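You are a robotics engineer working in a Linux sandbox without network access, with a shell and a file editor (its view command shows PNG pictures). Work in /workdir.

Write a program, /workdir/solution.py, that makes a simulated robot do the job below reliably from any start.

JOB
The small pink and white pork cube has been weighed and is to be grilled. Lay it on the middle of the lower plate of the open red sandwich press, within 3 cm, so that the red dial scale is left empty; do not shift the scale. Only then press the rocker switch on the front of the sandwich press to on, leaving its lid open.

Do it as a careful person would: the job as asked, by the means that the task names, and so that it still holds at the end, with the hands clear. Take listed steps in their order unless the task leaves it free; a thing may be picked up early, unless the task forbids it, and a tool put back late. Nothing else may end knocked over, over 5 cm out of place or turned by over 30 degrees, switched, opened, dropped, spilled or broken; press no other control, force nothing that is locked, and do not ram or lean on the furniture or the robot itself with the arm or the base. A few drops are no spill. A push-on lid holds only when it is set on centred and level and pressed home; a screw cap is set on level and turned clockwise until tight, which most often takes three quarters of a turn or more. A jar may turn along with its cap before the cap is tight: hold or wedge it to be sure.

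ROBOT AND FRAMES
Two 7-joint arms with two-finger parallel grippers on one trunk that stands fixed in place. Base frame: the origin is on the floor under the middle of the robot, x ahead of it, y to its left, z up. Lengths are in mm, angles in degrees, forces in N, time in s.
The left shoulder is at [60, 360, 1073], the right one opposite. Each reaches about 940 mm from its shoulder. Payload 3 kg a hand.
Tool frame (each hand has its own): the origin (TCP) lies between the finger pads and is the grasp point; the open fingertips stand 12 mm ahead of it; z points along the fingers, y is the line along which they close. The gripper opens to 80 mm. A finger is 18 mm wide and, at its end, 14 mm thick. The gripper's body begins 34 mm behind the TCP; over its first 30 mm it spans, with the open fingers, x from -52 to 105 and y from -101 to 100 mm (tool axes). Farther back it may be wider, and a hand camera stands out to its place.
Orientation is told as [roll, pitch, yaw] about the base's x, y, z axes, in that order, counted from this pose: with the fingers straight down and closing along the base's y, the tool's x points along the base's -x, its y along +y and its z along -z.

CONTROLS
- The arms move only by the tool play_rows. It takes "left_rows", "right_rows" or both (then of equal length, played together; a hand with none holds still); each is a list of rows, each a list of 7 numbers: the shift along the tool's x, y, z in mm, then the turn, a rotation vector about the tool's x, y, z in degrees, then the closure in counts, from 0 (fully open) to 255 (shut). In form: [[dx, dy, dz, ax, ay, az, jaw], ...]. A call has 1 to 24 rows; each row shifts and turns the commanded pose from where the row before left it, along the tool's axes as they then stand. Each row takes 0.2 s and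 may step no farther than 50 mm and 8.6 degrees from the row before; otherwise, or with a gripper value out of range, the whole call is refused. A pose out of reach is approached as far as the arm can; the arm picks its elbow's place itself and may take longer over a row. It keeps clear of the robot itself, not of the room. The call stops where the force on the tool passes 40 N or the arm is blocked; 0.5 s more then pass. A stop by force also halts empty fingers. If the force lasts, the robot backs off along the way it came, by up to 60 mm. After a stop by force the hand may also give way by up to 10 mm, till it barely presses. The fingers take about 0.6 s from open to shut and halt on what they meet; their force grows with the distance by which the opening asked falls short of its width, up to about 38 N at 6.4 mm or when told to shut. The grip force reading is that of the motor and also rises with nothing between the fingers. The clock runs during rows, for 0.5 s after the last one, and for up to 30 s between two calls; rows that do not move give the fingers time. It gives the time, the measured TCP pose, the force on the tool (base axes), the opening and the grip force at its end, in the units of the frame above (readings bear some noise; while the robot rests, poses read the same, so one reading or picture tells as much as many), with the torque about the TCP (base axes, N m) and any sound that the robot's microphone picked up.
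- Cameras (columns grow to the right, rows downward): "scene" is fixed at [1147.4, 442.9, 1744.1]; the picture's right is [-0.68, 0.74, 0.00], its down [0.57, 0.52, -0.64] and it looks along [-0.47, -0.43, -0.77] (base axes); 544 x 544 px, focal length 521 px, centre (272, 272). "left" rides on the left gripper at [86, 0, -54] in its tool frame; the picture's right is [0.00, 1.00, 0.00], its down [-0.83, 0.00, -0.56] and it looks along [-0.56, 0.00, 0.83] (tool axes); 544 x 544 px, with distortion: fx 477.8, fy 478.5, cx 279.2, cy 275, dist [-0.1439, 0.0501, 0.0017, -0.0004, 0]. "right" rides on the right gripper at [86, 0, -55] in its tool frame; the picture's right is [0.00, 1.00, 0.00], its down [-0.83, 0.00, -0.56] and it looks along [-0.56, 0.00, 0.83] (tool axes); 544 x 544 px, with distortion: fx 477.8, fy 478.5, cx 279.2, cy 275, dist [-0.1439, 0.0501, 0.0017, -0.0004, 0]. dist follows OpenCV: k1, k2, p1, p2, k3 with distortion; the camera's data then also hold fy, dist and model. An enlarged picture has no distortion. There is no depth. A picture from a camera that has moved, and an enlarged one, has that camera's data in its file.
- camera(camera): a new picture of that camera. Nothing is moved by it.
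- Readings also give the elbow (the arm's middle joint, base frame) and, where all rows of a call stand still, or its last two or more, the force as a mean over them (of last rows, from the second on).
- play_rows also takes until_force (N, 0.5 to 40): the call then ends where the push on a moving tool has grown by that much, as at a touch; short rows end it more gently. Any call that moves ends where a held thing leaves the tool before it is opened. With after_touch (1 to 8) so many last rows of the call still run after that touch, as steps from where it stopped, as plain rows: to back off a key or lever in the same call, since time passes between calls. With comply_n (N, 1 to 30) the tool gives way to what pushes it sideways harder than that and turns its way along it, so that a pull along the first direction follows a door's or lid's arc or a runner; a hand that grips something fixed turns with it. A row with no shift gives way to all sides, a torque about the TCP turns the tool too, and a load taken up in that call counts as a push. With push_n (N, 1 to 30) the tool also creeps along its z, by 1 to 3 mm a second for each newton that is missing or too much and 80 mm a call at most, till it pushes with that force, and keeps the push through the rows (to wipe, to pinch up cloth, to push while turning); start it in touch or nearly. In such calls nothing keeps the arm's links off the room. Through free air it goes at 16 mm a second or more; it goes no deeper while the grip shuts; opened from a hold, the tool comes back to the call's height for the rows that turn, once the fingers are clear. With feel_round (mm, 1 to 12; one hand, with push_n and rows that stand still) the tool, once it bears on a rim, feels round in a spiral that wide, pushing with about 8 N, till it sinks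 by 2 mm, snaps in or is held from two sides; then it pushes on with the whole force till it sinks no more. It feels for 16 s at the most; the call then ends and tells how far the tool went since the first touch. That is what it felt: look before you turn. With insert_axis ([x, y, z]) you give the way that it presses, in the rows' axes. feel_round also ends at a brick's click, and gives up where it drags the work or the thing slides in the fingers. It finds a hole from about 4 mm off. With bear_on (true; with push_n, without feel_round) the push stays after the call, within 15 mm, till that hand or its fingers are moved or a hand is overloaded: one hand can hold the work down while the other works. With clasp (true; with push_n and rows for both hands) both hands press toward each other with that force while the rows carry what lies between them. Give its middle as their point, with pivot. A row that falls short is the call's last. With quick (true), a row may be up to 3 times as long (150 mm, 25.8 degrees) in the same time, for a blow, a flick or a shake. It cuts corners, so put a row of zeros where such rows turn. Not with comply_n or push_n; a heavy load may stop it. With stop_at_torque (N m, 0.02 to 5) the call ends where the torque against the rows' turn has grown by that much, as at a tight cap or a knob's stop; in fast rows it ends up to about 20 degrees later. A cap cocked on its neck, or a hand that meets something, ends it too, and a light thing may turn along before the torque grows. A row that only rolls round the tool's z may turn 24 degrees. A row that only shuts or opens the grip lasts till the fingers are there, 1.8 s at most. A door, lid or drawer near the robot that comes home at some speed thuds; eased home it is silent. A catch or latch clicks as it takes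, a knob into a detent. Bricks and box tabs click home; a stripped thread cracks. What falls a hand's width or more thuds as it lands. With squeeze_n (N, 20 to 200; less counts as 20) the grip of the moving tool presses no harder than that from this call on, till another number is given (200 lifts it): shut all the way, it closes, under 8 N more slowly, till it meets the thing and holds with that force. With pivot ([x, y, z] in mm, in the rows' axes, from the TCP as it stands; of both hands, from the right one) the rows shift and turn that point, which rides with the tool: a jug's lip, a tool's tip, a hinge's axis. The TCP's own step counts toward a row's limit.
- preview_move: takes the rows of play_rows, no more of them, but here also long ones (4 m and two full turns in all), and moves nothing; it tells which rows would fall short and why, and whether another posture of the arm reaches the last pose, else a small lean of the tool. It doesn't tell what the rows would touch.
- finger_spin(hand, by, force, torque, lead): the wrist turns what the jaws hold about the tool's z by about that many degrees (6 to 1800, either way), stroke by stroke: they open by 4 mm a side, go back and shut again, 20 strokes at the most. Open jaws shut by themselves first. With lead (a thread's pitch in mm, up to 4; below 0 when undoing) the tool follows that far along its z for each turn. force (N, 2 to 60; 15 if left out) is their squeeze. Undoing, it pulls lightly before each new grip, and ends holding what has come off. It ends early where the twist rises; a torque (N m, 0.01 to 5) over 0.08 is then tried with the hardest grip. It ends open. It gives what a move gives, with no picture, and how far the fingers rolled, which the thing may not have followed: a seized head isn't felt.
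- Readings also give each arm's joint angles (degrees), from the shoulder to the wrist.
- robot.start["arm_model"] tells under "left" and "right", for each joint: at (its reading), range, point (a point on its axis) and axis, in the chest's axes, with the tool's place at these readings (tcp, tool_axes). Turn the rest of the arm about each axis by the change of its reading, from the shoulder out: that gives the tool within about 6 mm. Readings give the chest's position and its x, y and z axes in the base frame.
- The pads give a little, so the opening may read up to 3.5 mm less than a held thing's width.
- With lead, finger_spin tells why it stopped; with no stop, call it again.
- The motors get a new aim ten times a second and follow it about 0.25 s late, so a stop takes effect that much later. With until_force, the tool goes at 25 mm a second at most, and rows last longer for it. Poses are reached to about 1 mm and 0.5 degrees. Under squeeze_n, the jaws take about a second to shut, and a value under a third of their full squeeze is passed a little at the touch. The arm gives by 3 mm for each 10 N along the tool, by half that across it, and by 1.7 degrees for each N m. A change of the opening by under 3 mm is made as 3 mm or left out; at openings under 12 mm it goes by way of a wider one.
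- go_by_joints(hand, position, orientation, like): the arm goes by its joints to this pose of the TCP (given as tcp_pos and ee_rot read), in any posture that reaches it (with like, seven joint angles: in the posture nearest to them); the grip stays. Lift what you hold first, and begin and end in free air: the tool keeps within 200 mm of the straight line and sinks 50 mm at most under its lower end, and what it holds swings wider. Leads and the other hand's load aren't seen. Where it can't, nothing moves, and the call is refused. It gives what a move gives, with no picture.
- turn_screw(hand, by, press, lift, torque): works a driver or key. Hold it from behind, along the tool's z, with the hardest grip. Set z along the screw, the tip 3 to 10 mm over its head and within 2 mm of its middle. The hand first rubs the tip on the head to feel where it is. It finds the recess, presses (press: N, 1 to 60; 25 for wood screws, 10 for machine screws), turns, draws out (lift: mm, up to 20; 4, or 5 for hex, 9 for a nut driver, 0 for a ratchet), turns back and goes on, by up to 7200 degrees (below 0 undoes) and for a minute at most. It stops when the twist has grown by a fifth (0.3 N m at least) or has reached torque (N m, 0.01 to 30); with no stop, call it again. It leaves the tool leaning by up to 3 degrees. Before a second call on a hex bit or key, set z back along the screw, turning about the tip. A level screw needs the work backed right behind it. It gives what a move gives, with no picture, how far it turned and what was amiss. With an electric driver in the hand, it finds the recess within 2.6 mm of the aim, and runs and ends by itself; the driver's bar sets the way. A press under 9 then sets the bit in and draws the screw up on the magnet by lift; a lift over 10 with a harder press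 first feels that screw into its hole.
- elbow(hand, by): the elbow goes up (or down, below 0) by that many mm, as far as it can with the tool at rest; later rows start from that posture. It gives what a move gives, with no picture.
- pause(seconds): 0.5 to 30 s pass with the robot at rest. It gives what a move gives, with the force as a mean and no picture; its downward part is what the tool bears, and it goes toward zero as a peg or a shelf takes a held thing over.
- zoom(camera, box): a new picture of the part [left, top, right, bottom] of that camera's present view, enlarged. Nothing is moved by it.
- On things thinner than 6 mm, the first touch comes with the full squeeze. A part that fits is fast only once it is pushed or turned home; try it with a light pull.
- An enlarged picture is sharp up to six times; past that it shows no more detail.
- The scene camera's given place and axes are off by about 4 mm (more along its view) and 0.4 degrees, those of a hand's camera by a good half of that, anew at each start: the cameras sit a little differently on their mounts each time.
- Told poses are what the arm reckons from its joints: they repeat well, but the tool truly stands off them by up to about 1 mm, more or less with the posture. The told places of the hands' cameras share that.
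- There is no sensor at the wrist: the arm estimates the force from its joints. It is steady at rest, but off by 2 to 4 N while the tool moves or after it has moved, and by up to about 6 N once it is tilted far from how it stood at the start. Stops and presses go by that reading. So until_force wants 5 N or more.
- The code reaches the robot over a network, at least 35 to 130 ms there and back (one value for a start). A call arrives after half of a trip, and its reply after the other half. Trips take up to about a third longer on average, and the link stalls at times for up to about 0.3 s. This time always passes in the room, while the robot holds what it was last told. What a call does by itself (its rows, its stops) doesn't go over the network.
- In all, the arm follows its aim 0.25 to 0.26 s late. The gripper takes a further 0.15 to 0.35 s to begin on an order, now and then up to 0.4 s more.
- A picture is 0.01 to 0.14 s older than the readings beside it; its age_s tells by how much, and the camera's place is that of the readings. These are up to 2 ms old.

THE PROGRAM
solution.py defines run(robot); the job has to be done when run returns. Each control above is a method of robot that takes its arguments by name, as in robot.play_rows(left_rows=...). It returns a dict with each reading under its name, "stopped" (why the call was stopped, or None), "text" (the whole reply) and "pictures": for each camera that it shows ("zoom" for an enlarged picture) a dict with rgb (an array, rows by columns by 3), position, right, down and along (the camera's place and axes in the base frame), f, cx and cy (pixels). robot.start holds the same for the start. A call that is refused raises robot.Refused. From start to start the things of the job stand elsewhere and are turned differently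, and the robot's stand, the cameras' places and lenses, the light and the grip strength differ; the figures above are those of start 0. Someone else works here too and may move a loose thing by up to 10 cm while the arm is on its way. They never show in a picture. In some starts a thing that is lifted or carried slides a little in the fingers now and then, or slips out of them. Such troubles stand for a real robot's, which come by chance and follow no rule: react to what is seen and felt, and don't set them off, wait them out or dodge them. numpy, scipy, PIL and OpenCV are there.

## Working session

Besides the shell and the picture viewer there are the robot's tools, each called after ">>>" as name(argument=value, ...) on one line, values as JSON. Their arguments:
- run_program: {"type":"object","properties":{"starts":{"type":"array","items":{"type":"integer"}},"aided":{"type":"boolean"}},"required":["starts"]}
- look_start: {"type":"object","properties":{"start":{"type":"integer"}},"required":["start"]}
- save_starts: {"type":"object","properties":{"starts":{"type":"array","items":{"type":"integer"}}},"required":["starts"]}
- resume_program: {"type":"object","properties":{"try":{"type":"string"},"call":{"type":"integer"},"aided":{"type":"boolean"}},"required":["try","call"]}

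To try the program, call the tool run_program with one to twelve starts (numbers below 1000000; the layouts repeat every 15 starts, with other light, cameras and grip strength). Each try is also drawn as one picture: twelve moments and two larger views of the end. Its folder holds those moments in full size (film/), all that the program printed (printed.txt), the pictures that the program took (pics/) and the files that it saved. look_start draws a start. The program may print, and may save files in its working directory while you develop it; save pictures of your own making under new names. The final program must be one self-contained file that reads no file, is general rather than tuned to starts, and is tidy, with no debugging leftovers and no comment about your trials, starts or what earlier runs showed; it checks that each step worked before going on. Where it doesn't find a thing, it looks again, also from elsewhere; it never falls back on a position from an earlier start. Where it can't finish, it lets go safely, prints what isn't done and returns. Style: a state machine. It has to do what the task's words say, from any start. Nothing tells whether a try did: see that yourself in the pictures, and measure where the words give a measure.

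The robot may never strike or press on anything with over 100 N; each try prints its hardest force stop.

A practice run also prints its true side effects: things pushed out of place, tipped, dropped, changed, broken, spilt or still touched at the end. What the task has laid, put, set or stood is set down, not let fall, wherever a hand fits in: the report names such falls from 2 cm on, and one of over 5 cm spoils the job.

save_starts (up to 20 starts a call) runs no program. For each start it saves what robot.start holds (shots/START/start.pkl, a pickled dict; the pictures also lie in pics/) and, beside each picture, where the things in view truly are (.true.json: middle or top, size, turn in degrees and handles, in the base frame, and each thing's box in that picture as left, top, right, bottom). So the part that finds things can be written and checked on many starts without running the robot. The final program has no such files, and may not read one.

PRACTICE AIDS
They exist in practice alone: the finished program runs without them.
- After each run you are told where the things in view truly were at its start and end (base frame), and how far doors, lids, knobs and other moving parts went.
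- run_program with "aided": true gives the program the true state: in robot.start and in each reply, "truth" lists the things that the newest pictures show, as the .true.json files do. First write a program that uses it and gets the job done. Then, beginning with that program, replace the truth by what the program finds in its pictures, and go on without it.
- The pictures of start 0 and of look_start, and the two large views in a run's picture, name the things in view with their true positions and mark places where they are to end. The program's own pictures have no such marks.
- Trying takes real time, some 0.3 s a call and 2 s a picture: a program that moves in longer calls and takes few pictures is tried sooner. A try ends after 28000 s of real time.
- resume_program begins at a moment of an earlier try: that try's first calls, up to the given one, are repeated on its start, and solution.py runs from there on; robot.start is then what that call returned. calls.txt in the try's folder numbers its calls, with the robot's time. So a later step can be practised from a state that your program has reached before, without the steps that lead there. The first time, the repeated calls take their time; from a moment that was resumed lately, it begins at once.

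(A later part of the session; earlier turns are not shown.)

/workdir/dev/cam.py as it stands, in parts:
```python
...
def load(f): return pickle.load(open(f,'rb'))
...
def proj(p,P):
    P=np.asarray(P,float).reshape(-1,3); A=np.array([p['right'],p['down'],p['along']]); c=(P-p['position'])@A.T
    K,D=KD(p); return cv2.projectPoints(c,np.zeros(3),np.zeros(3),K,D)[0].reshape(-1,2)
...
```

View /workdir/dev/v.png

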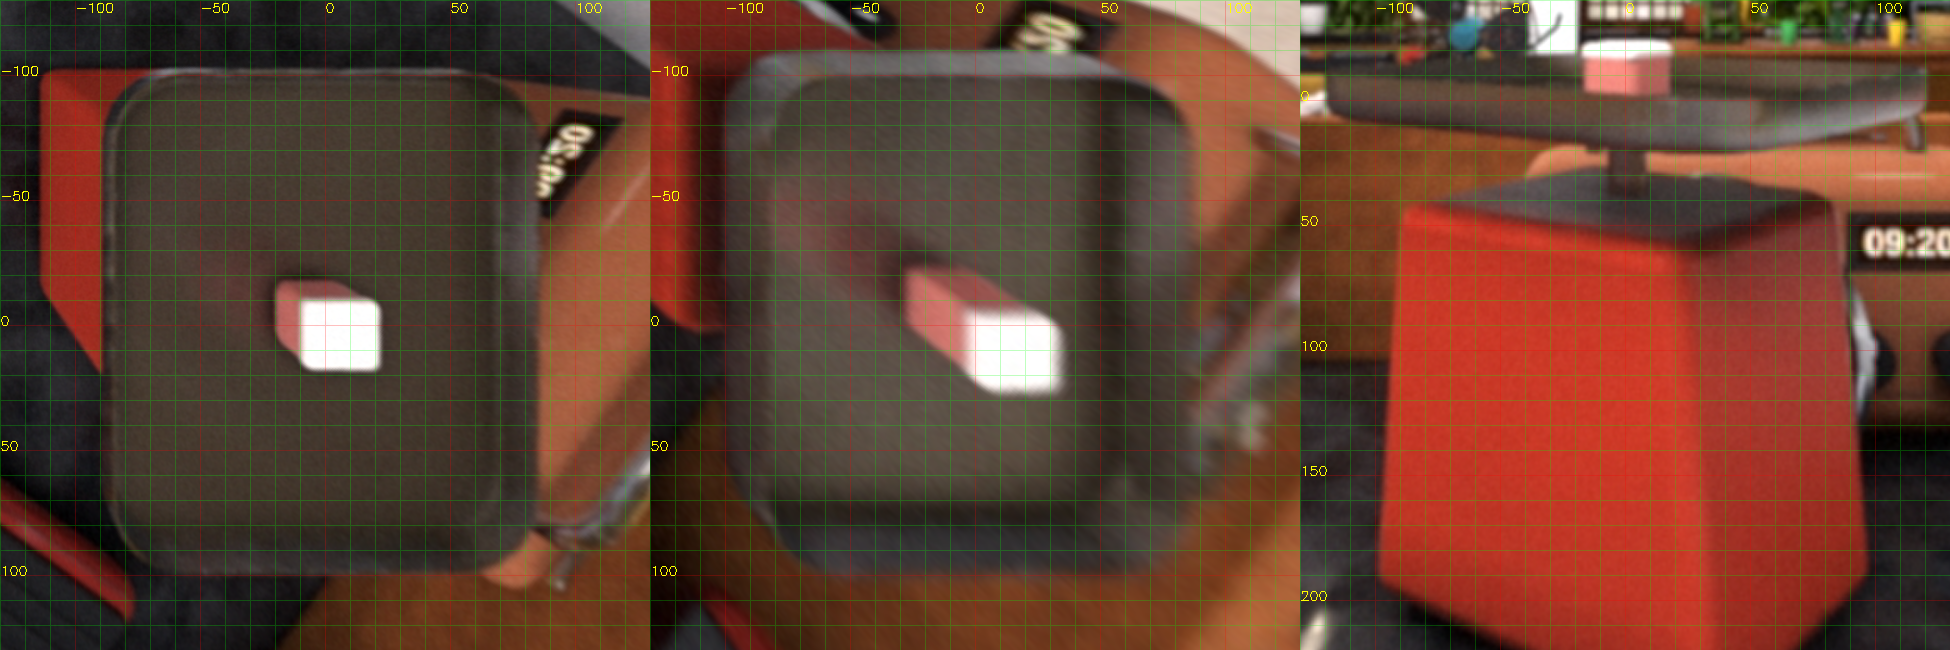

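View /workdir/dev/v2.png

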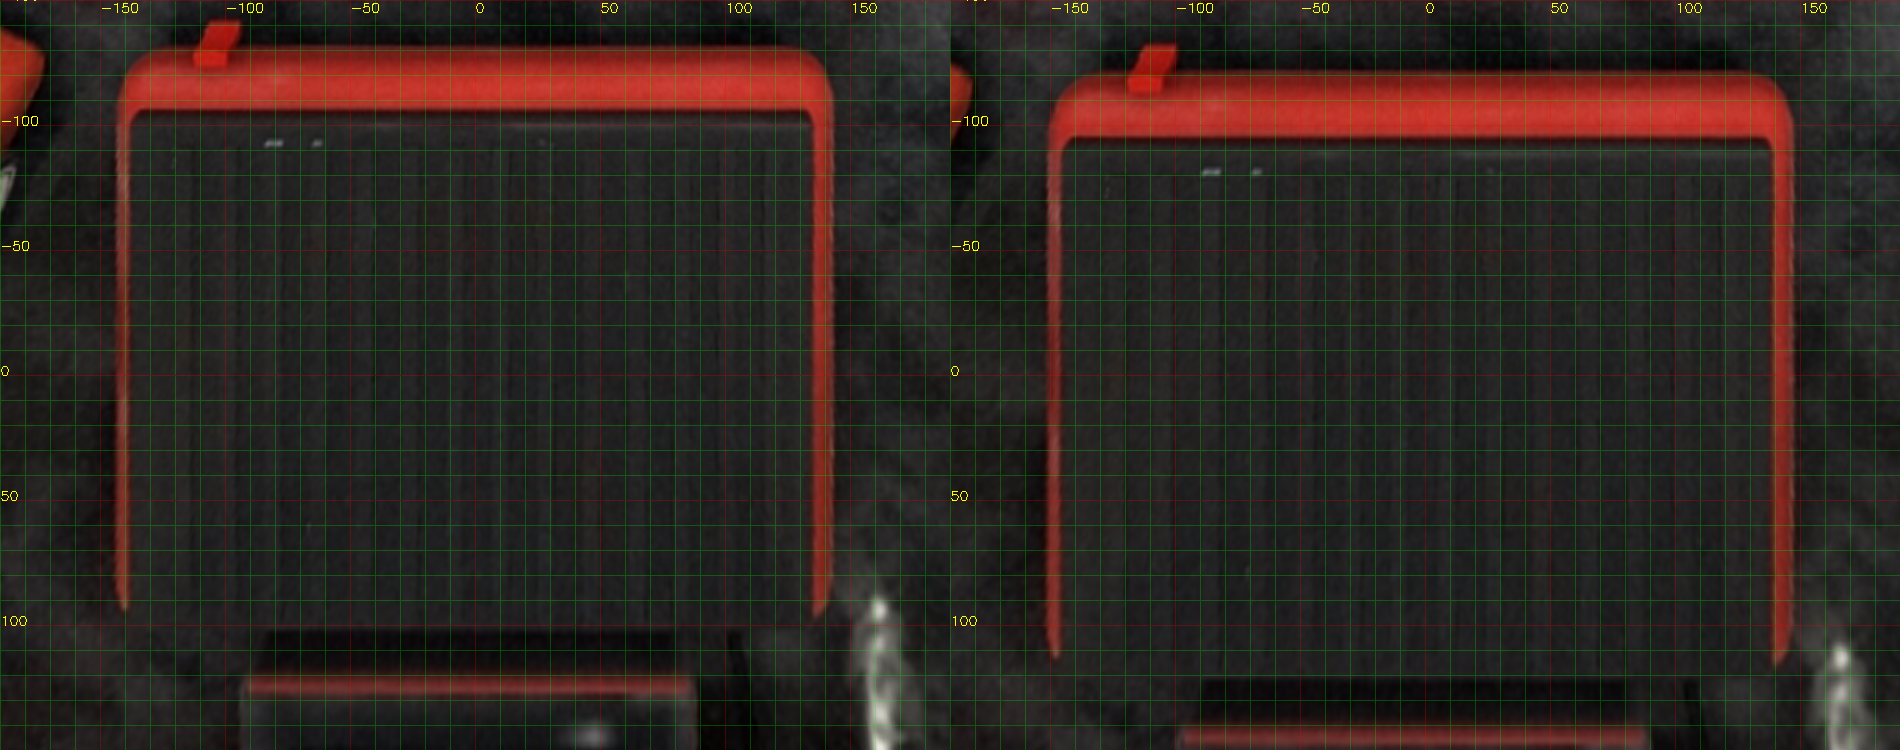

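```bash
cd /workdir; cat > dev/p1_head.py <<'E'
"""Lay the pork cube from the dial scale on the open sandwich press, then switch the press on.

A state machine (class Job) finds the things by fitting their shapes to the pictures, plans each
move against a model of the arms and the room, and checks every step before it takes the next.
Lengths are in mm and angles in degrees.  A pose is [x, y, z, roll, pitch, yaw] of a hand's TCP.
"""
from collections import namedtuple
from itertools import product

import cv2
import numpy as np
from scipy.optimize import minimize
from scipy.spatial.transform import Rotation

HANDS = ("left", "right")
SIDE = {"left": 1, "right": -1}

# Heights of the surfaces on which the cube can lie.
COUNTER_Z = 880.0
PLATE_Z = COUNTER_Z + 58
PAN_Z = COUNTER_Z + 201

CUBE_SIZE = np.array([28.0, 26.0, 24.0])

# The press's frame lies on the counter under the plate's middle, with x toward the hinge.
ROCKER_SPOT = np.array([-123.0, -110.0, 21.0])      # on the half that switches it on
LAMP_SPOT = np.array([-115.0, -85.0, 27.0])

# Obstacles, as boxes (low corner, high corner) in the frame of the thing that they go with.
PRESS_BOXES = [((-115, -150, 0), (115, 150, 46)),           # base
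               ((-103, -138, 40), (103, 138, 58)),          # lower plate
               ((112, -95, 0), (150, 95, 95)),              # hinge
               ((130, -150, 60), (260, 150, 380))]          # open lid
ROCKER_BOX = ((-124, -117, 17), (-115, -103, 38))
SCALE_BOXES = [((-80, -72, 0), (80, 65, 165)),              # body and dial
               ((-100, -85, 194), (100, 85, 201)),          # pan
               ((-100, -85, 194), (-90, 85, 214)), ((90, -85, 194), (100, 85, 214)),
               ((-100, -85, 194), (100, -75, 214)), ((-100, 75, 194), (100, 85, 214))]
ROOM_BOXES = [((-300, -640, -880), (300, 1500, 0)),         # counter
              ((-110, 215, 0), (300, 900, 355)),            # cake case
              ((110, -600, 0), (260, -305, 215)),           # radio
              ((230, -640, 0), (300, 900, 150)),            # back board
              ((-260, -630, 0), (-100, -490, 20))]          # calculator


# ---------------------------------------------------------------------------------- geometry

FINGERS_DOWN = np.diag([-1.0, 1.0, -1.0])


def tool_axes(pose):
    """The tool's x, y and z axes as columns."""
    return Rotation.from_euler("xyz", pose[3:], degrees=True).as_matrix() @ FINGERS_DOWN


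def make_pose(point, yaw, tilt=0.0, roll=0.0):
    """A positive tilt points the fingers away from the camera's side."""
    return np.array([*point, roll, -tilt, yaw], float)


def shifted(pose, shift):
    return pose + np.r_[shift, 0, 0, 0]


def backed(pose, distance):
    """The pose drawn back along the fingers."""
    return shifted(pose, -distance * tool_axes(pose)[:, 2])


def wrap(angle, period=360.0):
    return (angle + period / 2) % period - period / 2


def steps_between(start, goal, mm, degrees):
    turn = np.linalg.norm(goal[3:] - start[3:])
    return max(1, int(np.ceil(max(np.linalg.norm(goal[:3] - start[:3]) / mm, turn / degrees))))


class Place(namedtuple("Place", "x y z yaw")):
    """Where an upright thing stands: the middle of its foot, and its turn about the vertical."""

    @property
    def point(self):
        return np.array(self[:3])

    @property
    def axes(self):
        c, s = np.cos(np.radians(self.yaw)), np.sin(np.radians(self.yaw))
        return np.array([[c, -s, 0], [s, c, 0], [0, 0, 1]])

    def to_base(self, points):
        return np.asarray(points, float) @ self.axes.T + self.point

    def to_local(self, points):
        return (np.asarray(points, float) - self.point) @ self.axes

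    def distance(self, other):
        return float(np.linalg.norm(self.point - other.point))
E
cat > dev/p3_plan.py <<'E'


# ---------------------------------------------------------------------------------- planning

def box_skin(low, high, step):
    """Points spread over the faces of a box."""
    ticks = [np.linspace(a, b, int(np.ceil((b - a) / step)) + 1) for a, b in zip(low, high)]
    points = np.array(list(product(*ticks)))
    return points[(np.isclose(points, low) | np.isclose(points, high)).any(axis=1)]


def hand_balls(hand):
    """The hand without its fingers, as balls (x, y, z, radius) in the tool's frame."""
    side = SIDE[hand]
    skin = [box_skin((-17, -97, -101), (17, 97, -38), 18),                      # palm
            box_skin((-48, -14, -75), (-30, 14, -46), 18),                      # box on the palm
            [(x, y, z) for x, z in ((78, -59), (94, -51), (102, -66), (87, -76))
             for y in (-12, 0, 12)]]                                            # camera
    balls = [(*point, 4) for part in skin for point in part]
    balls += [(40, 0, -86, 12), (60, 0, -77, 12)]                               # camera's stalk
    balls += [(0, 0, z, 48) for z in range(-130, -260, -25)]                    # wrist
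    balls += [(x, side * y, -128, 26) for x, y in ((-28, 66), (-47, 47), (-66, 28), (-40, 40))]
    return np.array(balls, float)


def finger_points(opening):
    """Edges of both fingers in the tool's frame."""
    outline = [(0, 12), (7, 12), (14, 12), (0, 2), (14, 2), (14, -7), (21, -17), (27, -27)]
    return np.array([(x, side * (opening / 2 + y), z)
                     for x in (-9, 0, 9) for side in (-1, 1) for y, z in outline], float)


class Obstacles:
    """Upright boxes that the arms have to keep clear of."""

    def __init__(self, groups):
        boxes = [(place, *np.array(box, float)) for place, group in groups for box in group]
        self.axes = np.array([place.axes for place, _, _ in boxes])
        self.middles = np.array([place.to_base((low + high) / 2) for place, low, high in boxes])
        self.halves = np.array([(high - low) / 2 for _, low, high in boxes])

    def distances(self, points):
        """From each point to the nearest box; below zero inside one."""
        beyond = np.abs((points - self.middles[:, None]) @ self.axes) - self.halves[:, None]
        outside = np.linalg.norm(np.maximum(beyond, 0), axis=2)
        return (outside + np.minimum(beyond.max(axis=2), 0)).min(axis=0)


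class ArmModel:
    """Joints and shape of one arm."""

    STRETCHED = 40.0        # least bend of the elbow that is planned with
    JOINT_MARGIN = 6.0
    FINGER_ALLOWANCE = 6.0  # the fingers may come this much nearer to things than the hand

    def __init__(self, hand, start):
        model = start["arm_model"][hand]
        chest, chest_axes = np.array(start["chest position"]), np.array(start["chest axes"])
        self.at = np.array(model["at"], float)
        self.points = np.array(model["point"]) @ chest_axes + chest
        self.axes = np.array(model["axis"]) @ chest_axes
        self.axes /= np.linalg.norm(self.axes, axis=1, keepdims=True)
        self.tcp = np.array(model["tcp"]) @ chest_axes + chest
        self.tool = (np.array(model["tool_axes"]) @ chest_axes).T
        self.low, self.high = np.array(model["range"]).T
        self.low, self.high = self.low + self.JOINT_MARGIN, self.high - self.JOINT_MARGIN
        self.low[3] = self.STRETCHED
        self.shoulder = self.points[0]
        self.balls = hand_balls(hand)

    def bearing(self, point):
        """The direction from the shoulder to a point, as a yaw."""
        return np.degrees(np.arctan2(point[1] - self.shoulder[1], point[0] - self.shoulder[0]))

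    def forward(self, joints):
        """The joints' points and axes, the TCP and the tool's axes."""
        turns = Rotation.from_rotvec(self.axes * np.radians(joints - self.at)[:, None]).as_matrix()
        turn, shift = np.eye(3), np.zeros(3)
        points, axes = np.empty((7, 3)), np.empty((7, 3))
        for i in range(7):
            points[i], axes[i] = turn @ self.points[i] + shift, turn @ self.axes[i]
            turn = turn @ turns[i]
            shift = points[i] - turn @ self.points[i]
        return points, axes, turn @ self.tcp + shift, turn @ self.tool

    def follow(self, joints, pose):
        """The joint angles near the given ones that reach a pose, or None."""
        wanted = tool_axes(pose)
        for _ in range(12):
            points, axes, tcp, tool = self.forward(joints)
            turn = Rotation.from_matrix(wanted @ tool.T).as_rotvec()
            error = np.r_[(pose[:3] - tcp) / 300, turn]
            if np.abs(error).max() < 0.004:
                return joints if np.all((joints >= self.low) & (joints <= self.high)) else None
            jacobian = np.c_[np.cross(axes, tcp - points) / 300, axes].T
            step = jacobian.T @ np.linalg.solve(jacobian @ jacobian.T + 1e-3 * np.eye(6), error)
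            joints = joints + np.degrees(step) / max(1, np.abs(step).max() / 0.3)
        return None

    def hand_clearance(self, pose, opening, obstacles):
        axes = tool_axes(pose)
        body = obstacles.distances(self.balls[:, :3] @ axes.T + pose[:3]) - self.balls[:, 3]
        fingers = obstacles.distances(finger_points(opening) @ axes.T + pose[:3])
        return min(body.min(), fingers.min() + self.FINGER_ALLOWANCE)

    def arm_clearance(self, joints, obstacles):
        points, axes, _, _ = self.forward(joints)
        elbow, wrist, across = points[3], points[5], axes[5]
        forearm = [wrist + (elbow - wrist) * share + across * offset
                   for share in np.linspace(0, 1, 9) for offset in (-45, 0, 45)]
        return obstacles.distances(np.array(forearm)).min() - 62

    def trace(self, joints, poses, opening, obstacles):
        """Follow straight legs through the poses: the last joint angles, and the clearances.

        Where a pose is out of reach, the joint angles are None.
        """
        clearances = []
        for start, goal in zip(poses, poses[1:]):
            count = steps_between(start, goal, 25, 10)
            for pose in np.linspace(start, goal, count + 1)[1:]:
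                joints = self.follow(joints, pose)
                if joints is None:
                    return None, clearances
                if obstacles is not None:
                    clearances.append(min(self.hand_clearance(pose, opening, obstacles),
                                          self.arm_clearance(joints, obstacles)))
        return joints, clearances
E
cat > dev/ev1.py <<'E'
exec(open('dev/p1_head.py').read()+open('dev/p3_plan.py').read())
import pickle,json,time
def truth(s):
    t={x['name']:x for x in json.load(open(f'shots/{s}/pics/000_scene.true.json'))['things']}
    c=t['pork cube'];p=t['second sandwich press plate']
    return Place(*c['centre'][:2],PAN_Z,c['yaw']),Place(*p['top'][:2],COUNTER_Z,p['yaw']+90),Place(*c['centre'][:2],COUNTER_Z,c['yaw']+90)
if __name__=='__main__':
  for s in range(15):
    st=pickle.load(open(f'shots/{s}/start.pkl','rb'))
    cube,press,scale=truth(s)
    obs=Obstacles([(press,PRESS_BOXES+[ROCKER_BOX]+ROOM_BOXES),(scale,SCALE_BOXES)])
    arms={h:ArmModel(h,st) for h in HANDS}
    home={h:np.r_[st[h+'_tcp_pos'],st[h+'_ee_rot']] for h in HANDS}
    def ok(h,pose,op=56):
        a=arms[h]
        c=a.hand_clearance(pose,op,obs)
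        if c<5: return None
        mid=np.r_[home[h][:3],pose[3:]]; mid[:3]=(home[h][:3]+backed(pose,70)[:3])/2
        q,_=a.trace(a.at,[home[h],mid,backed(pose,70)],op,None)
        if q is None: return None
        q,cl=a.trace(q,[backed(pose,70),pose],op,obs)
        if q is None or min(cl)<5: return None
        return round(min(cl)),round(a.arm_clearance(q,obs)),round(q[3])
    print('==',s,cube,press)
    t0=time.time()
    for h in HANDS:
        res=[]
        b=arms[h].bearing(cube.point)
        for k in range(4):
            yaw=b-SIDE[h]*45+wrap(cube.yaw+90*k-b+SIDE[h]*45)
            tl=[t for t in range(-45,46,5) if ok(h,make_pose(cube.point+[0,0,19],yaw,t))]
            if tl: res.append((round(yaw-b),tl[0],tl[-1]))
        print('  pick',h,res)
    for h,spots in (('left',[(0,0,58)]),('right',[(-72,-110,58),(-75,-60,58),(-200,-50,0),(-200,50,0)])):
      for sp in spots:
        P=press.to_base(sp); b=arms[h].bearing(P);res=[]
        for rel in (-30,0,30,-SIDE[h]*150,-SIDE[h]*180):
            tl=[t for t in range(-45,46,5) if ok(h,make_pose(P+[0,0,19],b+rel,t))]
            if tl: res.append((rel,tl[0],tl[-1]))
        print('  place',h,sp,res)
    print('  t',round(time.time()-t0,1))
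E
python3 dev/ev1.py
```

```text
== 0 Place(x=844.0, y=-229.0, z=1081.0, yaw=-36.0) Place(x=889.0, y=140.0, z=880.0, yaw=0.0)
  pick left []
  pick right [(-45, 20, 45), (45, 20, 25), (135, -45, -20)]
  place left (0, 0, 58) [(-30, 20, 30), (0, 20, 30), (30, 20, 30), (-150, -45, -20), (-180, -45, -20)]
  place right (-72, -110, 58) [(-30, 20, 45), (0, 20, 45), (30, 20, 30), (150, -45, -20), (180, -45, -20)]
  place right (-75, -60, 58) [(-30, 30, 45), (0, 25, 45), (30, 30, 40), (150, -45, -30), (180, -40, -25)]
  place right (-200, -50, 0) [(-30, 0, 30), (0, 0, 30), (150, -45, 0), (180, -30, 0)]
  place right (-200, 50, 0) [(-30, 15, 30), (0, 10, 30), (150, -45, -15), (180, -30, -10)]
  t 3.7
== 1 Place(x=692.0, y=-161.0, z=1081.0, yaw=-21.0) Place(x=889.0, y=140.0, z=880.0, yaw=0.0)
  pick left [(19, 20, 45), (-161, -45, -20)]
  pick right [(-38, -15, 45), (52, -20, 25), (142, -45, 15), (-128, -45, -30)]
  place left (0, 0, 58) [(-30, 20, 30), (0, 20, 30), (30, 20, 30), (-150, -45, -20), (-180, -45, -20)]
  place right (-72, -110, 58) []
  place right (-75, -60, 58) []
  place right (-200, -50, 0) [(0, 30, 30), (150, -45, -45), (180, -40, -30)]
  place right (-200, 50, 0) [(-30, 15, 30), (0, 10, 30), (150, -45, -15), (180, -35, -10)]
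  t 3.5
== 2 Place(x=701.0, y=-183.0, z=1081.0, yaw=-170.0) Place(x=839.0, y=190.0, z=880.0, yaw=0.0)
  pick left [(-130, -45, -35), (50, 35, 45)]
  pick right [(175, -45, 10), (-95, -45, 25), (-5, -10, 45), (85, -45, 25)]
  place left (0, 0, 58) [(-30, 5, 30), (0, 5, 30), (30, 5, 30), (-150, -45, -5), (-180, -45, -5)]
  place right (-72, -110, 58) [(-30, 15, 45), (150, -45, -15)]
  place right (-75, -60, 58) [(-30, 20, 45), (150, -45, -20)]
  place right (-200, -50, 0) [(-30, -5, 30), (0, -5, 30), (150, -45, 0), (180, -40, 5)]
  place right (-200, 50, 0) [(-30, 15, 30), (0, 10, 30), (150, -45, -15), (180, -40, -10)]
  t 3.7
== 3 Place(x=746.0, y=-190.0, z=1081.0, yaw=-178.0) Place(x=889.0, y=140.0, z=880.0, yaw=0.0)
  pick left [(-139, -45, -45), (41, 45, 45)]
  pick right [(168, -45, 5), (-102, -45, 25), (-12, -5, 45), (78, -25, 25)]
  place left (0, 0, 58) [(-30, 20, 30), (0, 20, 30), (30, 20, 30), (-150, -45, -20), (-180, -45, -20)]
  place right (-72, -110, 58) []
  place right (-75, -60, 58) []
  place right (-200, -50, 0) [(-30, 0, 30), (0, 0, 30), (150, -45, 0), (180, -35, 0)]
  place right (-200, 50, 0) [(-30, 15, 30), (0, 10, 30), (150, -45, -15), (180, -40, -10)]
  t 3.3
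== 4 Place(x=826.0, y=-110.0, z=1081.0, yaw=-106.0) Place(x=889.0, y=190.0, z=880.0, yaw=0.0)
  pick left [(-164, -45, -40)]
  pick right [(-124, -45, -30), (-34, 20, 25), (56, 25, 45), (146, -45, -20)]
  place left (0, 0, 58) [(-30, 20, 30), (0, 15, 30), (30, 20, 30), (-150, -45, -20), (-180, -45, -15)]
  place right (-72, -110, 58) []
  place right (-75, -60, 58) [(-30, 45, 45), (150, -45, -40), (180, -45, -45)]
  place right (-200, -50, 0) [(-30, 5, 30), (0, 5, 30), (150, -45, -5), (180, -40, -5)]
  place right (-200, 50, 0) [(-30, 25, 30), (0, 25, 30), (150, -45, -25), (180, -45, -25)]
  t 3.2
== 5 Place(x=657.0, y=-267.0, z=1081.0, yaw=-44.0) Place(x=839.0, y=90.0, z=880.0, yaw=0.0)
  pick left [(2, 30, 45), (-178, -45, -30)]
  pick right [(-53, -40, 45), (37, -30, 25), (127, -45, 40)]
  place left (0, 0, 58) [(-30, 10, 30), (0, 10, 30), (30, 10, 30), (-150, -45, -10), (-180, -45, -10)]
  place right (-72, -110, 58) [(-30, 0, 10), (0, 0, 45), (30, 0, 5), (150, -10, 0), (180, -40, 0)]
  place right (-75, -60, 58) [(-30, 5, 45), (0, 5, 45), (30, 5, 10), (150, -45, -5), (180, -40, -5)]
  place right (-200, -50, 0) [(-30, -20, 30), (0, -15, 30), (150, -45, 0), (180, -30, 5)]
  place right (-200, 50, 0) [(-30, -5, 30), (0, -5, 30), (150, -45, 0), (180, -30, 5)]
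  t 3.8
== 6 Place(x=777.0, y=-84.0, z=1081.0, yaw=64.0) Place(x=839.0, y=190.0, z=880.0, yaw=0.0)
  pick left [(-174, -45, -25), (6, 25, 25)]
  pick right [(43, 10, 45), (133, -45, -10), (-47, 10, 25)]
  place left (0, 0, 58) [(-30, 5, 30), (0, 5, 30), (30, 5, 30), (-150, -45, -5), (-180, -45, -5)]
  place right (-72, -110, 58) []
  place right (-75, -60, 58) [(-30, 45, 45), (150, -45, -40)]
  place right (-200, -50, 0) [(-30, -5, 30), (0, -5, 30), (150, -45, 0), (180, -25, 5)]
  place right (-200, 50, 0) [(-30, 15, 30), (0, 10, 30), (150, -45, -15), (180, -25, -10)]
  t 2.7
== 7 Place(x=824.0, y=-159.0, z=1081.0, yaw=-96.0) Place(x=839.0, y=140.0, z=880.0, yaw=0.0)
  pick left []
  pick right [(-111, -45, -30), (-21, 15, 25), (69, 30, 45), (159, -45, -15)]
  place left (0, 0, 58) [(-30, 10, 30), (0, 5, 30), (30, 10, 30), (-150, -45, -10), (-180, -45, -5)]
  place right (-72, -110, 58) [(-30, 35, 45), (150, -45, -30)]
  place right (-75, -60, 58) [(-30, 15, 45), (0, 10, 45), (30, 25, 35), (150, -45, -15), (180, -45, -10)]
  place right (-200, -50, 0) [(-30, -10, 30), (0, -10, 30), (150, -45, 0), (180, -35, 5)]
  place right (-200, 50, 0) [(-30, 5, 30), (0, 5, 30), (150, -45, -5), (180, -40, -5)]
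  t 3.4
== 8 Place(x=844.0, y=-187.0, z=1081.0, yaw=-137.0) Place(x=889.0, y=140.0, z=880.0, yaw=0.0)
  pick left []
  pick right [(-59, 25, 25), (31, 15, 45), (121, -45, -25)]
  place left (0, 0, 58) [(-30, 20, 30), (0, 20, 30), (30, 20, 30), (-150, -45, -20), (-180, -45, -20)]
  place right (-72, -110, 58) [(-30, 20, 45), (150, -45, -20)]
  place right (-75, -60, 58) [(-30, 30, 45), (0, 25, 45), (30, 30, 35), (150, -45, -30), (180, -45, -25)]
  place right (-200, -50, 0) [(-30, 0, 30), (0, 0, 30), (150, -45, 0), (180, -35, 0)]
  place right (-200, 50, 0) [(-30, 15, 30), (0, 10, 30), (150, -45, -15), (180, -35, -10)]
  t 3.8
== 9 Place(x=638.0, y=-159.0, z=1081.0, yaw=-90.0) Place(x=839.0, y=190.0, z=880.0, yaw=0.0)
  pick left [(-48, 15, 45), (42, 15, 25), (132, -45, -40), (-138, -45, -15)]
  pick right [(-109, -45, 0), (-19, -25, 25), (71, -45, 45), (161, -45, 25)]
  place left (0, 0, 58) [(-30, 5, 30), (0, 5, 30), (30, 5, 30), (-150, -45, -5), (-180, -40, -5)]
  place right (-72, -110, 58) []
  place right (-75, -60, 58) []
  place right (-200, -50, 0) [(150, -45, -30)]
  place right (-200, 50, 0) [(-30, 15, 30), (0, 10, 30), (150, -45, -15), (180, -30, -10)]
  t 3.8
== 10 Place(x=738.0, y=-133.0, z=1081.0, yaw=-109.0) Place(x=839.0, y=140.0, z=880.0, yaw=0.0)
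  pick left [(17, 20, 25), (-163, -45, -20)]
  pick right [(-128, -45, -30), (-38, 0, 25), (52, -5, 45), (142, -45, 0)]
  place left (0, 0, 58) [(-30, 10, 30), (0, 5, 30), (30, 10, 30), (-150, -45, -10), (-180, -45, -5)]
  place right (-72, -110, 58) []
  place right (-75, -60, 58) []
  place right (-200, -50, 0) [(-30, 0, 30), (0, 0, 30), (150, -45, 0), (180, -35, 0)]
  place right (-200, 50, 0) [(-30, 5, 30), (0, 5, 30), (150, -45, -5), (180, -40, -5)]
  t 2.9
== 11 Place(x=639.0, y=-207.0, z=1081.0, yaw=-163.0) Place(x=839.0, y=140.0, z=880.0, yaw=0.0)
  pick left [(-119, -45, -30), (-29, 20, 25), (61, 30, 45)]
  pick right [(182, -45, 25), (-88, -45, 25), (2, -25, 45), (92, -45, 25)]
  place left (0, 0, 58) [(-30, 10, 30), (0, 5, 30), (30, 10, 30), (-150, -45, -10), (-180, -45, -5)]
  place right (-72, -110, 58) []
  place right (-75, -60, 58) [(-30, 15, 45), (150, -45, -15)]
  place right (-200, -50, 0) [(-30, -10, 30), (0, -10, 10), (150, -45, 0), (180, -35, 5)]
  place right (-200, 50, 0) [(-30, 5, 30), (0, 5, 30), (150, -45, -5), (180, -30, -5)]
  t 3.6
== 12 Place(x=756.0, y=-144.0, z=1081.0, yaw=71.0) Place(x=839.0, y=140.0, z=880.0, yaw=0.0)
  pick left [(-163, -45, -30)]
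  pick right [(54, 0, 45), (144, -45, 0), (-126, -45, -30), (-36, 0, 25)]
  place left (0, 0, 58) [(-30, 10, 30), (0, 5, 30), (30, 10, 30), (-150, -45, -10), (-180, -45, -5)]
  place right (-72, -110, 58) []
  place right (-75, -60, 58) []
  place right (-200, -50, 0) [(-30, -5, 30), (0, -10, 30), (150, -45, 0), (180, -35, 5)]
  place right (-200, 50, 0) [(-30, 5, 30), (0, 5, 30), (150, -45, -5), (180, -30, -5)]
  t 3.2
== 13 Place(x=724.0, y=-96.0, z=1081.0, yaw=110.0) Place(x=889.0, y=190.0, z=880.0, yaw=0.0)
  pick left [(-126, -45, -25), (-36, 20, 45), (54, 25, 25)]
  pick right [(88, -45, 45), (178, -45, 0), (-92, -45, 45), (-2, 0, 25)]
  place left (0, 0, 58) [(-30, 20, 30), (0, 15, 30), (30, 20, 30), (-150, -45, -20), (-180, -45, -15)]
  place right (-72, -110, 58) []
  place right (-75, -60, 58) []
  place right (-200, -50, 0) [(150, -45, -45)]
  place right (-200, 50, 0) [(-30, 25, 30), (0, 25, 30), (150, -45, -25), (180, -35, -25)]
  t 3.3
== 14 Place(x=804.0, y=-125.0, z=1081.0, yaw=-18.0) Place(x=839.0, y=140.0, z=880.0, yaw=0.0)
  pick left [(15, 40, 45), (-165, -45, -40)]
  pick right [(-36, 10, 45), (54, 15, 25), (144, -45, -15), (-126, -45, -30)]
  place left (0, 0, 58) [(-30, 10, 30), (0, 5, 30), (30, 10, 30), (-150, -45, -10), (-180, -45, -5)]
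  place right (-72, -110, 58) []
  place right (-75, -60, 58) [(-30, 30, 45), (150, -45, -25)]
  place right (-200, -50, 0) [(-30, -10, 30), (0, -10, 30), (150, -45, 0), (180, -40, 5)]
  place right (-200, 50, 0) [(-30, 5, 30), (0, 5, 30), (150, -45, -5), (180, -35, -5)]
  t 2.7
```

```bash
cd /workdir; cat > dev/t.py <<'E'
exec(open('dev/p1_head.py').read()+open('dev/p3_plan.py').read())
import pickle,re
st=pickle.load(open('shots/0/start.pkl','rb'))
for run in ('002','003'):
  arms={h:ArmModel(h,st) for h in HANDS}
  for a in arms.values(): a.low[3]=20
  cur={h:(np.r_[st[h+'_tcp_pos'],st[h+'_ee_rot']],arms[h].at) for h in HANDS}
  for l in open(f'runs/{run}_start0/printed.txt'):
    m=re.match(r'move (\w+) .*-> (\[.*?\]) (\[.*?\]) F .* q (\[.*\])',l)
    if not m: continue
    h=m[1];p=np.r_[eval(m[2]),eval(m[3])];q=np.array(eval(m[4]))
    qq,_=arms[h].trace(cur[h][1],[cur[h][0],p],0,None)
    f=arms[h].forward(q)
    print(h,p,'fk err',np.round(f[2]-p[:3],1),'dq',None if qq is None else np.round(qq-q),'elbow',None if qq is None else np.round(arms[h].forward(qq)[0][3]-f[0][3]),'wrist',None if qq is None else np.round(arms[h].forward(qq)[0][5]-f[0][5]))
    cur[h]=(p,q)
E
python3 dev/t.py
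```

```text
right [ 4.4990e+02 -2.0030e+02  1.2495e+03 -1.0000e-01 -1.0000e-01 -1.0000e-01] fk err [-0.7  0.4  0.3] dq [ 0.  0. -0.  0. -0. -0. -0.] elbow [ 0. -0.  0.] wrist [ 1. -1. -1.]
left [ 4.487e+02  1.500e+02  1.300e+03  1.000e-01 -4.490e+01 -9.020e+01] fk err [ 0.2  0.6 -0.5] dq [ 5. -1. -4.  0. -2. -2.  2.] elbow [ 4. 13. -2.] wrist [ 0.  1. -2.]
right [ 4.4970e+02 -2.0000e+02  1.2501e+03  1.0000e-01  0.0000e+00  9.0300e+01] fk err [-0.2  0.  -0.1] dq [ 0.  0. -0. -0. -0. -0.  0.] elbow [ 0. -0.  0.] wrist [ 0. -0. -0.]
left [ 4.5130e+02  2.0000e+02  1.3006e+03  2.0000e-01 -2.0200e+01 -4.4800e+01] fk err [-0.4 -0.5 -0.4] dq [-1.  0.  0. -0.  0.  0. -0.] elbow [-0. -2. -0.] wrist [ 0. -0.  0.]
right [ 3.9980e+02 -3.5010e+02  1.2503e+03  2.0000e-01 -1.0000e-01  0.0000e+00] fk err [-0.3 -0.3  0.5] dq [ 0.  0. -0.  0. -0.  0.  0.] elbow [ 0. -1.  0.] wrist [ 0.  0. -0.]
left [ 6.7910e+02  5.9500e+01  1.0479e+03  4.0000e-01 -9.8000e+00 -2.0000e-01] fk err [0.1 0.5 0.3] dq [-2.  0.  2.  0. -1.  0.  1.] elbow [ 2.  3. -1.] wrist [ 0.  0. -1.]
left [ 6.895e+02  3.990e+01  9.611e+02 -2.000e-01 -2.000e+01  1.000e-01] fk err [ 0.2 -0.   0.1] dq [-0.  0.  0.  0. -0. -0.  0.] elbow [ 0.  1. -0.] wrist [-0.  0. -0.]
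right [ 4.5010e+02 -2.0020e+02  1.2301e+03  0.0000e+00 -1.0000e-01 -1.0000e-01] fk err [-0.3 -0.3  0.3] dq [ 0.  0. -0.  0. -0. -0. -0.] elbow [ 0. -0.  0.] wrist [ 0. -0. -1.]
left [ 4.4870e+02  2.0010e+02  1.3504e+03  2.0000e-01 -5.5800e+01 -9.0200e+01] fk err [0.3 0.  0.1] dq [ 8. -2. -5.  0. -4. -3.  3.] elbow [ 5. 23. -5.] wrist [ 0.  2. -3.]
right [ 4.4980e+02 -2.0020e+02  1.2305e+03  1.0000e-01  0.0000e+00  9.0300e+01] fk err [-0.3  0.6  0.2] dq [ 0.  0. -0. -0. -0.  0.  0.] elbow [ 1. -0.  0.] wrist [ 1. -1. -0.]
left [ 4.503e+02  2.504e+02  1.300e+03 -1.000e-01 -3.010e+01  2.000e-01] fk err [-0.1 -0.2  0. ] dq [-1. -0.  0. -0.  1.  0. -1.] elbow [ 0. -3. -1.] wrist [ 0. -1. -0.]
left [ 4.5040e+02  2.4940e+02  1.2995e+03 -1.0000e-01 -4.5000e+01  1.9800e+01] fk err [-0.  -0.3  0.3] dq [-0. -0.  0.  0.  0. -0. -0.] elbow [ 0. -1. -0.] wrist [ 0.  0. -2.]
right [ 4.9970e+02 -2.2980e+02  1.1492e+03  1.0000e-01 -4.5200e+01  2.0000e-01] fk err [-0.1  0.2 -0.1] dq [-1. -0.  2. -0.  3.  0. -2.] elbow [-1.  5. -1.] wrist [-1.  3. -1.]
right [ 5.0060e+02 -2.2970e+02  1.3007e+03  0.0000e+00 -2.4900e+01 -1.0000e-01] fk err [-0.4 -0.3 -0.1] dq [-0. -0.  0.  0.  0. -0. -0.] elbow [-1.  1. -0.] wrist [-1. -0. -0.]
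right [ 7.0900e+02 -2.2940e+02  1.3009e+03  2.0000e-01 -2.0000e-01 -1.0000e-01] fk err [ 0.4 -0.3 -0.3] dq [-1. -3.  1.  5.  1. -2.  0.] elbow [-8. -6. 12.] wrist [-1. -0. -0.]
right [ 3.9960e+02 -3.5110e+02  1.2503e+03 -1.0000e-01  2.0000e-01 -1.0000e-01] fk err [0.1 0.1 0.6] dq [-2. -0.  1.  0.  1.  0. -1.] elbow [ 1.  7. -1.] wrist [ 1.  1. -1.]
left [ 6.503e+02  9.960e+01  1.100e+03  2.000e-01 -9.900e+00 -1.000e-01] fk err [-0.2  0.3  0.4] dq [-2.  2.  3. -0. -3.  1.  2.] elbow [ 6.  8. -4.] wrist [ 2.  2. -0.]
left [ 6.997e+02  3.070e+01  9.258e+02  1.000e-01 -1.980e+01  2.000e-01] fk err [ 0.  -0.3 -0.1] dq [-1.  0.  1.  0. -1.  0.  0.] elbow [ 1.  2. -1.] wrist [-0.  0. -0.]
left [ 7.372e+02  3.000e+01  9.087e+02  1.000e-01 -1.980e+01 -3.000e-01] fk err [0.  0.2 0.1] dq [-0.  0.  0.  0. -1.  0.  0.] elbow [ 0.  1. -0.] wrist [-0.  0. -1.]
left [ 7.584e+02  2.870e+01  9.076e+02  1.000e-01 -1.980e+01  0.000e+00] fk err [-0.1 -0.5 -0. ] dq [-0.  0.  0.  0. -0.  0.  0.] elbow [0. 1. 0.] wrist [-0.  1. -1.]
left [ 7.046e+02  3.210e+01  9.268e+02  1.000e-01 -2.040e+01  2.000e-01] fk err [-0.7 -0.5 -0.1] dq [ 1. -0. -1.  0.  1. -0. -0.] elbow [-1. -2.  1.] wrist [-0.  0. -1.]
```

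>>> save_starts(starts=[20,21,22,23,24,25,26,27,28,29,30,31,32,33,34,35,36,37,38,39])

```text
shots/20: start.pkl, pics/000_scene.true.json, pics/000_right.true.json, pics/000_left.true.json
shots/21: start.pkl, pics/000_scene.true.json, pics/000_right.true.json, pics/000_left.true.json
shots/22: start.pkl, pics/000_scene.true.json, pics/000_right.true.json, pics/000_left.true.json
shots/23: start.pkl, pics/000_scene.true.json, pics/000_right.true.json, pics/000_left.true.json
shots/24: start.pkl, pics/000_scene.true.json, pics/000_right.true.json, pics/000_left.true.json
shots/25: start.pkl, pics/000_scene.true.json, pics/000_right.true.json, pics/000_left.true.json
shots/26: start.pkl, pics/000_scene.true.json, pics/000_right.true.json, pics/000_left.true.json
shots/27: start.pkl, pics/000_scene.true.json, pics/000_right.true.json, pics/000_left.true.json
shots/28: start.pkl, pics/000_scene.true.json, pics/000_right.true.json, pics/000_left.true.json
shots/29: start.pkl, pics/000_scene.true.json, pics/000_right.true.json, pics/000_left.true.json
shots/30: start.pkl, pics/000_scene.true.json, pics/000_right.true.json, pics/000_left.true.json
shots/31: start.pkl, pics/000_scene.true.json, pics/000_right.true.json, pics/000_left.true.json
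shots/32: start.pkl, pics/000_scene.true.json, pics/000_right.true.json, pics/000_left.true.json
shots/33: start.pkl, pics/000_scene.true.json, pics/000_right.true.json, pics/000_left.true.json
shots/34: start.pkl, pics/000_scene.true.json, pics/000_right.true.json, pics/000_left.true.json
shots/35: start.pkl, pics/000_scene.true.json, pics/000_right.true.json, pics/000_left.true.json
shots/36: start.pkl, pics/000_scene.true.json, pics/000_right.true.json, pics/000_left.true.json
shots/37: start.pkl, pics/000_scene.true.json, pics/000_right.true.json, pics/000_left.true.json
shots/38: start.pkl, pics/000_scene.true.json, pics/000_right.true.json, pics/000_left.true.json
shots/39: start.pkl, pics/000_scene.true.json, pics/000_right.true.json, pics/000_left.true.json
```

>>> save_starts(starts=[40,41,42,43,44,45,46,47,48,49,50,51,52,53,54,55,56,57,58,59])

```text
shots/40: start.pkl, pics/000_scene.true.json, pics/000_right.true.json, pics/000_left.true.json
shots/41: start.pkl, pics/000_scene.true.json, pics/000_right.true.json, pics/000_left.true.json
shots/42: start.pkl, pics/000_scene.true.json, pics/000_right.true.json, pics/000_left.true.json
shots/43: start.pkl, pics/000_scene.true.json, pics/000_right.true.json, pics/000_left.true.json
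shots/44: start.pkl, pics/000_scene.true.json, pics/000_right.true.json, pics/000_left.true.json
shots/45: start.pkl, pics/000_scene.true.json, pics/000_right.true.json, pics/000_left.true.json
shots/46: start.pkl, pics/000_scene.true.json, pics/000_right.true.json, pics/000_left.true.json
shots/47: start.pkl, pics/000_scene.true.json, pics/000_right.true.json, pics/000_left.true.json
shots/48: start.pkl, pics/000_scene.true.json, pics/000_right.true.json, pics/000_left.true.json
shots/49: start.pkl, pics/000_scene.true.json, pics/000_right.true.json, pics/000_left.true.json
shots/50: start.pkl, pics/000_scene.true.json, pics/000_right.true.json, pics/000_left.true.json
shots/51: start.pkl, pics/000_scene.true.json, pics/000_right.true.json, pics/000_left.true.json
shots/52: start.pkl, pics/000_scene.true.json, pics/000_right.true.json, pics/000_left.true.json
shots/53: start.pkl, pics/000_scene.true.json, pics/000_right.true.json, pics/000_left.true.json
shots/54: start.pkl, pics/000_scene.true.json, pics/000_right.true.json, pics/000_left.true.json
shots/55: start.pkl, pics/000_scene.true.json, pics/000_right.true.json, pics/000_left.true.json
shots/56: start.pkl, pics/000_scene.true.json, pics/000_right.true.json, pics/000_left.true.json
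shots/57: start.pkl, pics/000_scene.true.json, pics/000_right.true.json, pics/000_left.true.json
shots/58: start.pkl, pics/000_scene.true.json, pics/000_right.true.json, pics/000_left.true.json
shots/59: start.pkl, pics/000_scene.true.json, pics/000_right.true.json, pics/000_left.true.json
```

```bash
cd /workdir; cat > dev/t.py <<'E'
from cam import *
import json
crops=[];rows=[]
for s in range(60):
    st=load(f'shots/{s}/start.pkl'); t={x['name']:x for x in json.load(open(f'shots/{s}/pics/000_scene.true.json'))['things']}
    c=np.array(t['pork cube']['centre'])
    for cam in ('right','scene'):
        p=st['pictures'][cam]; u,v=proj(p,c)[0]
        d=(c-p['position'])@p['along']; h=p['f']*45/d
        M=np.array([[50/h,0,50-u*50/h],[0,50/h,50-v*50/h]])
        crops.append(cv2.warpAffine(p['rgb'][:,:,::-1].copy(),M,(100,100)))
cv2.imwrite('dev/v.png',np.vstack([np.hstack(crops[i:i+16]+[crops[0]*0]*(16-len(crops[i:i+16]))) for i in range(0,120,16)]))
def px(p,P):
    u,v=np.round(proj(p,P)[0]).astype(int)
    if 2<u<541 and 2<v<541: return p['rgb'][v-1:v+2,u-1:u+2].reshape(-1,3).mean(0)
D={}
for s in range(60):
    st=load(f'shots/{s}/start.pkl'); t={x['name']:x for x in json.load(open(f'shots/{s}/pics/000_scene.true.json'))['things']}
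    c=np.array(t['pork cube']['centre']); pl=np.array(t['second sandwich press plate']['top'])
    R,L=st['pictures']['right'],st['pictures']['left']
    for n,p,P in (('top',R,c+[0,0,12]),('side',R,c+[-14,0,-4]),('pan',R,c+[10,40,-12]),('pressred',L,pl+[-113,0,-20]),('presslow',L,pl+[-115,0,-35]),('plate',L,pl),('wood',L,pl+[-295,40,-300]),('radio',R,pl+[130,-450,100]),('counter',L,pl+[-200,0,-58]),('scale',R,c+[-70,0,-130])):
        v=px(p,P)
        if v is not None: D.setdefault(n,[]).append(v)
for n,v in D.items():
    v=np.array(v); r,g,b=v.T
    q=lambda a:np.round(np.percentile(a,[0,10,50,90,100]),2)
    print(n,'R',q(r),'G/R',q(g/r),'B/R',q(b/r))
E
python3 dev/t.py
```

```text
top R [ 43.33 225.53 253.06 255.   255.  ] G/R [0.92 0.98 1.   1.02 1.05] B/R [0.87 0.95 1.   1.02 1.08]
side R [ 45.22 117.62 158.33 191.62 254.44] G/R [0.49 0.51 0.54 0.57 0.6 ] B/R [0.37 0.4  0.46 0.5  0.56]
pan R [ 36.22  53.29  68.78  94.38 139.78] G/R [0.73 0.78 0.85 0.91 0.95] B/R [0.51 0.58 0.68 0.78 0.9 ]
pressred R [118.11 137.78 169.78 212.84 254.44] G/R [0.24 0.24 0.26 0.28 0.33] B/R [0.17 0.18 0.21 0.23 0.3 ]
presslow R [ 16.89  24.59  77.61 120.47 152.22] G/R [0.22 0.26 0.32 0.7  0.98] B/R [0.14 0.21 0.27 0.77 1.06]
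plate R [16.33 23.3  31.28 39.98 57.11] G/R [0.92 0.95 0.99 1.05 1.13] B/R [0.82 0.9  1.   1.12 1.35]
wood R [ 97.67 127.41 172.   206.56 234.78] G/R [0.56 0.59 0.65 0.75 0.78] B/R [0.29 0.35 0.43 0.56 0.61]
counter R [26.33 32.5  43.72 58.29 79.  ] G/R [0.88 0.9  0.95 1.   1.1 ] B/R [0.77 0.86 0.94 1.06 1.26]
scale R [ 27.56 100.87 145.11 185.16 207.11] G/R [0.23 0.25 0.28 0.94 1.01] B/R [0.11 0.15 0.18 0.84 0.93]
radio R [ 98.56 113.97 154.67 194.91 210.33] G/R [0.49 0.54 0.57 0.61 0.73] B/R [0.28 0.33 0.37 0.41 0.57]
```

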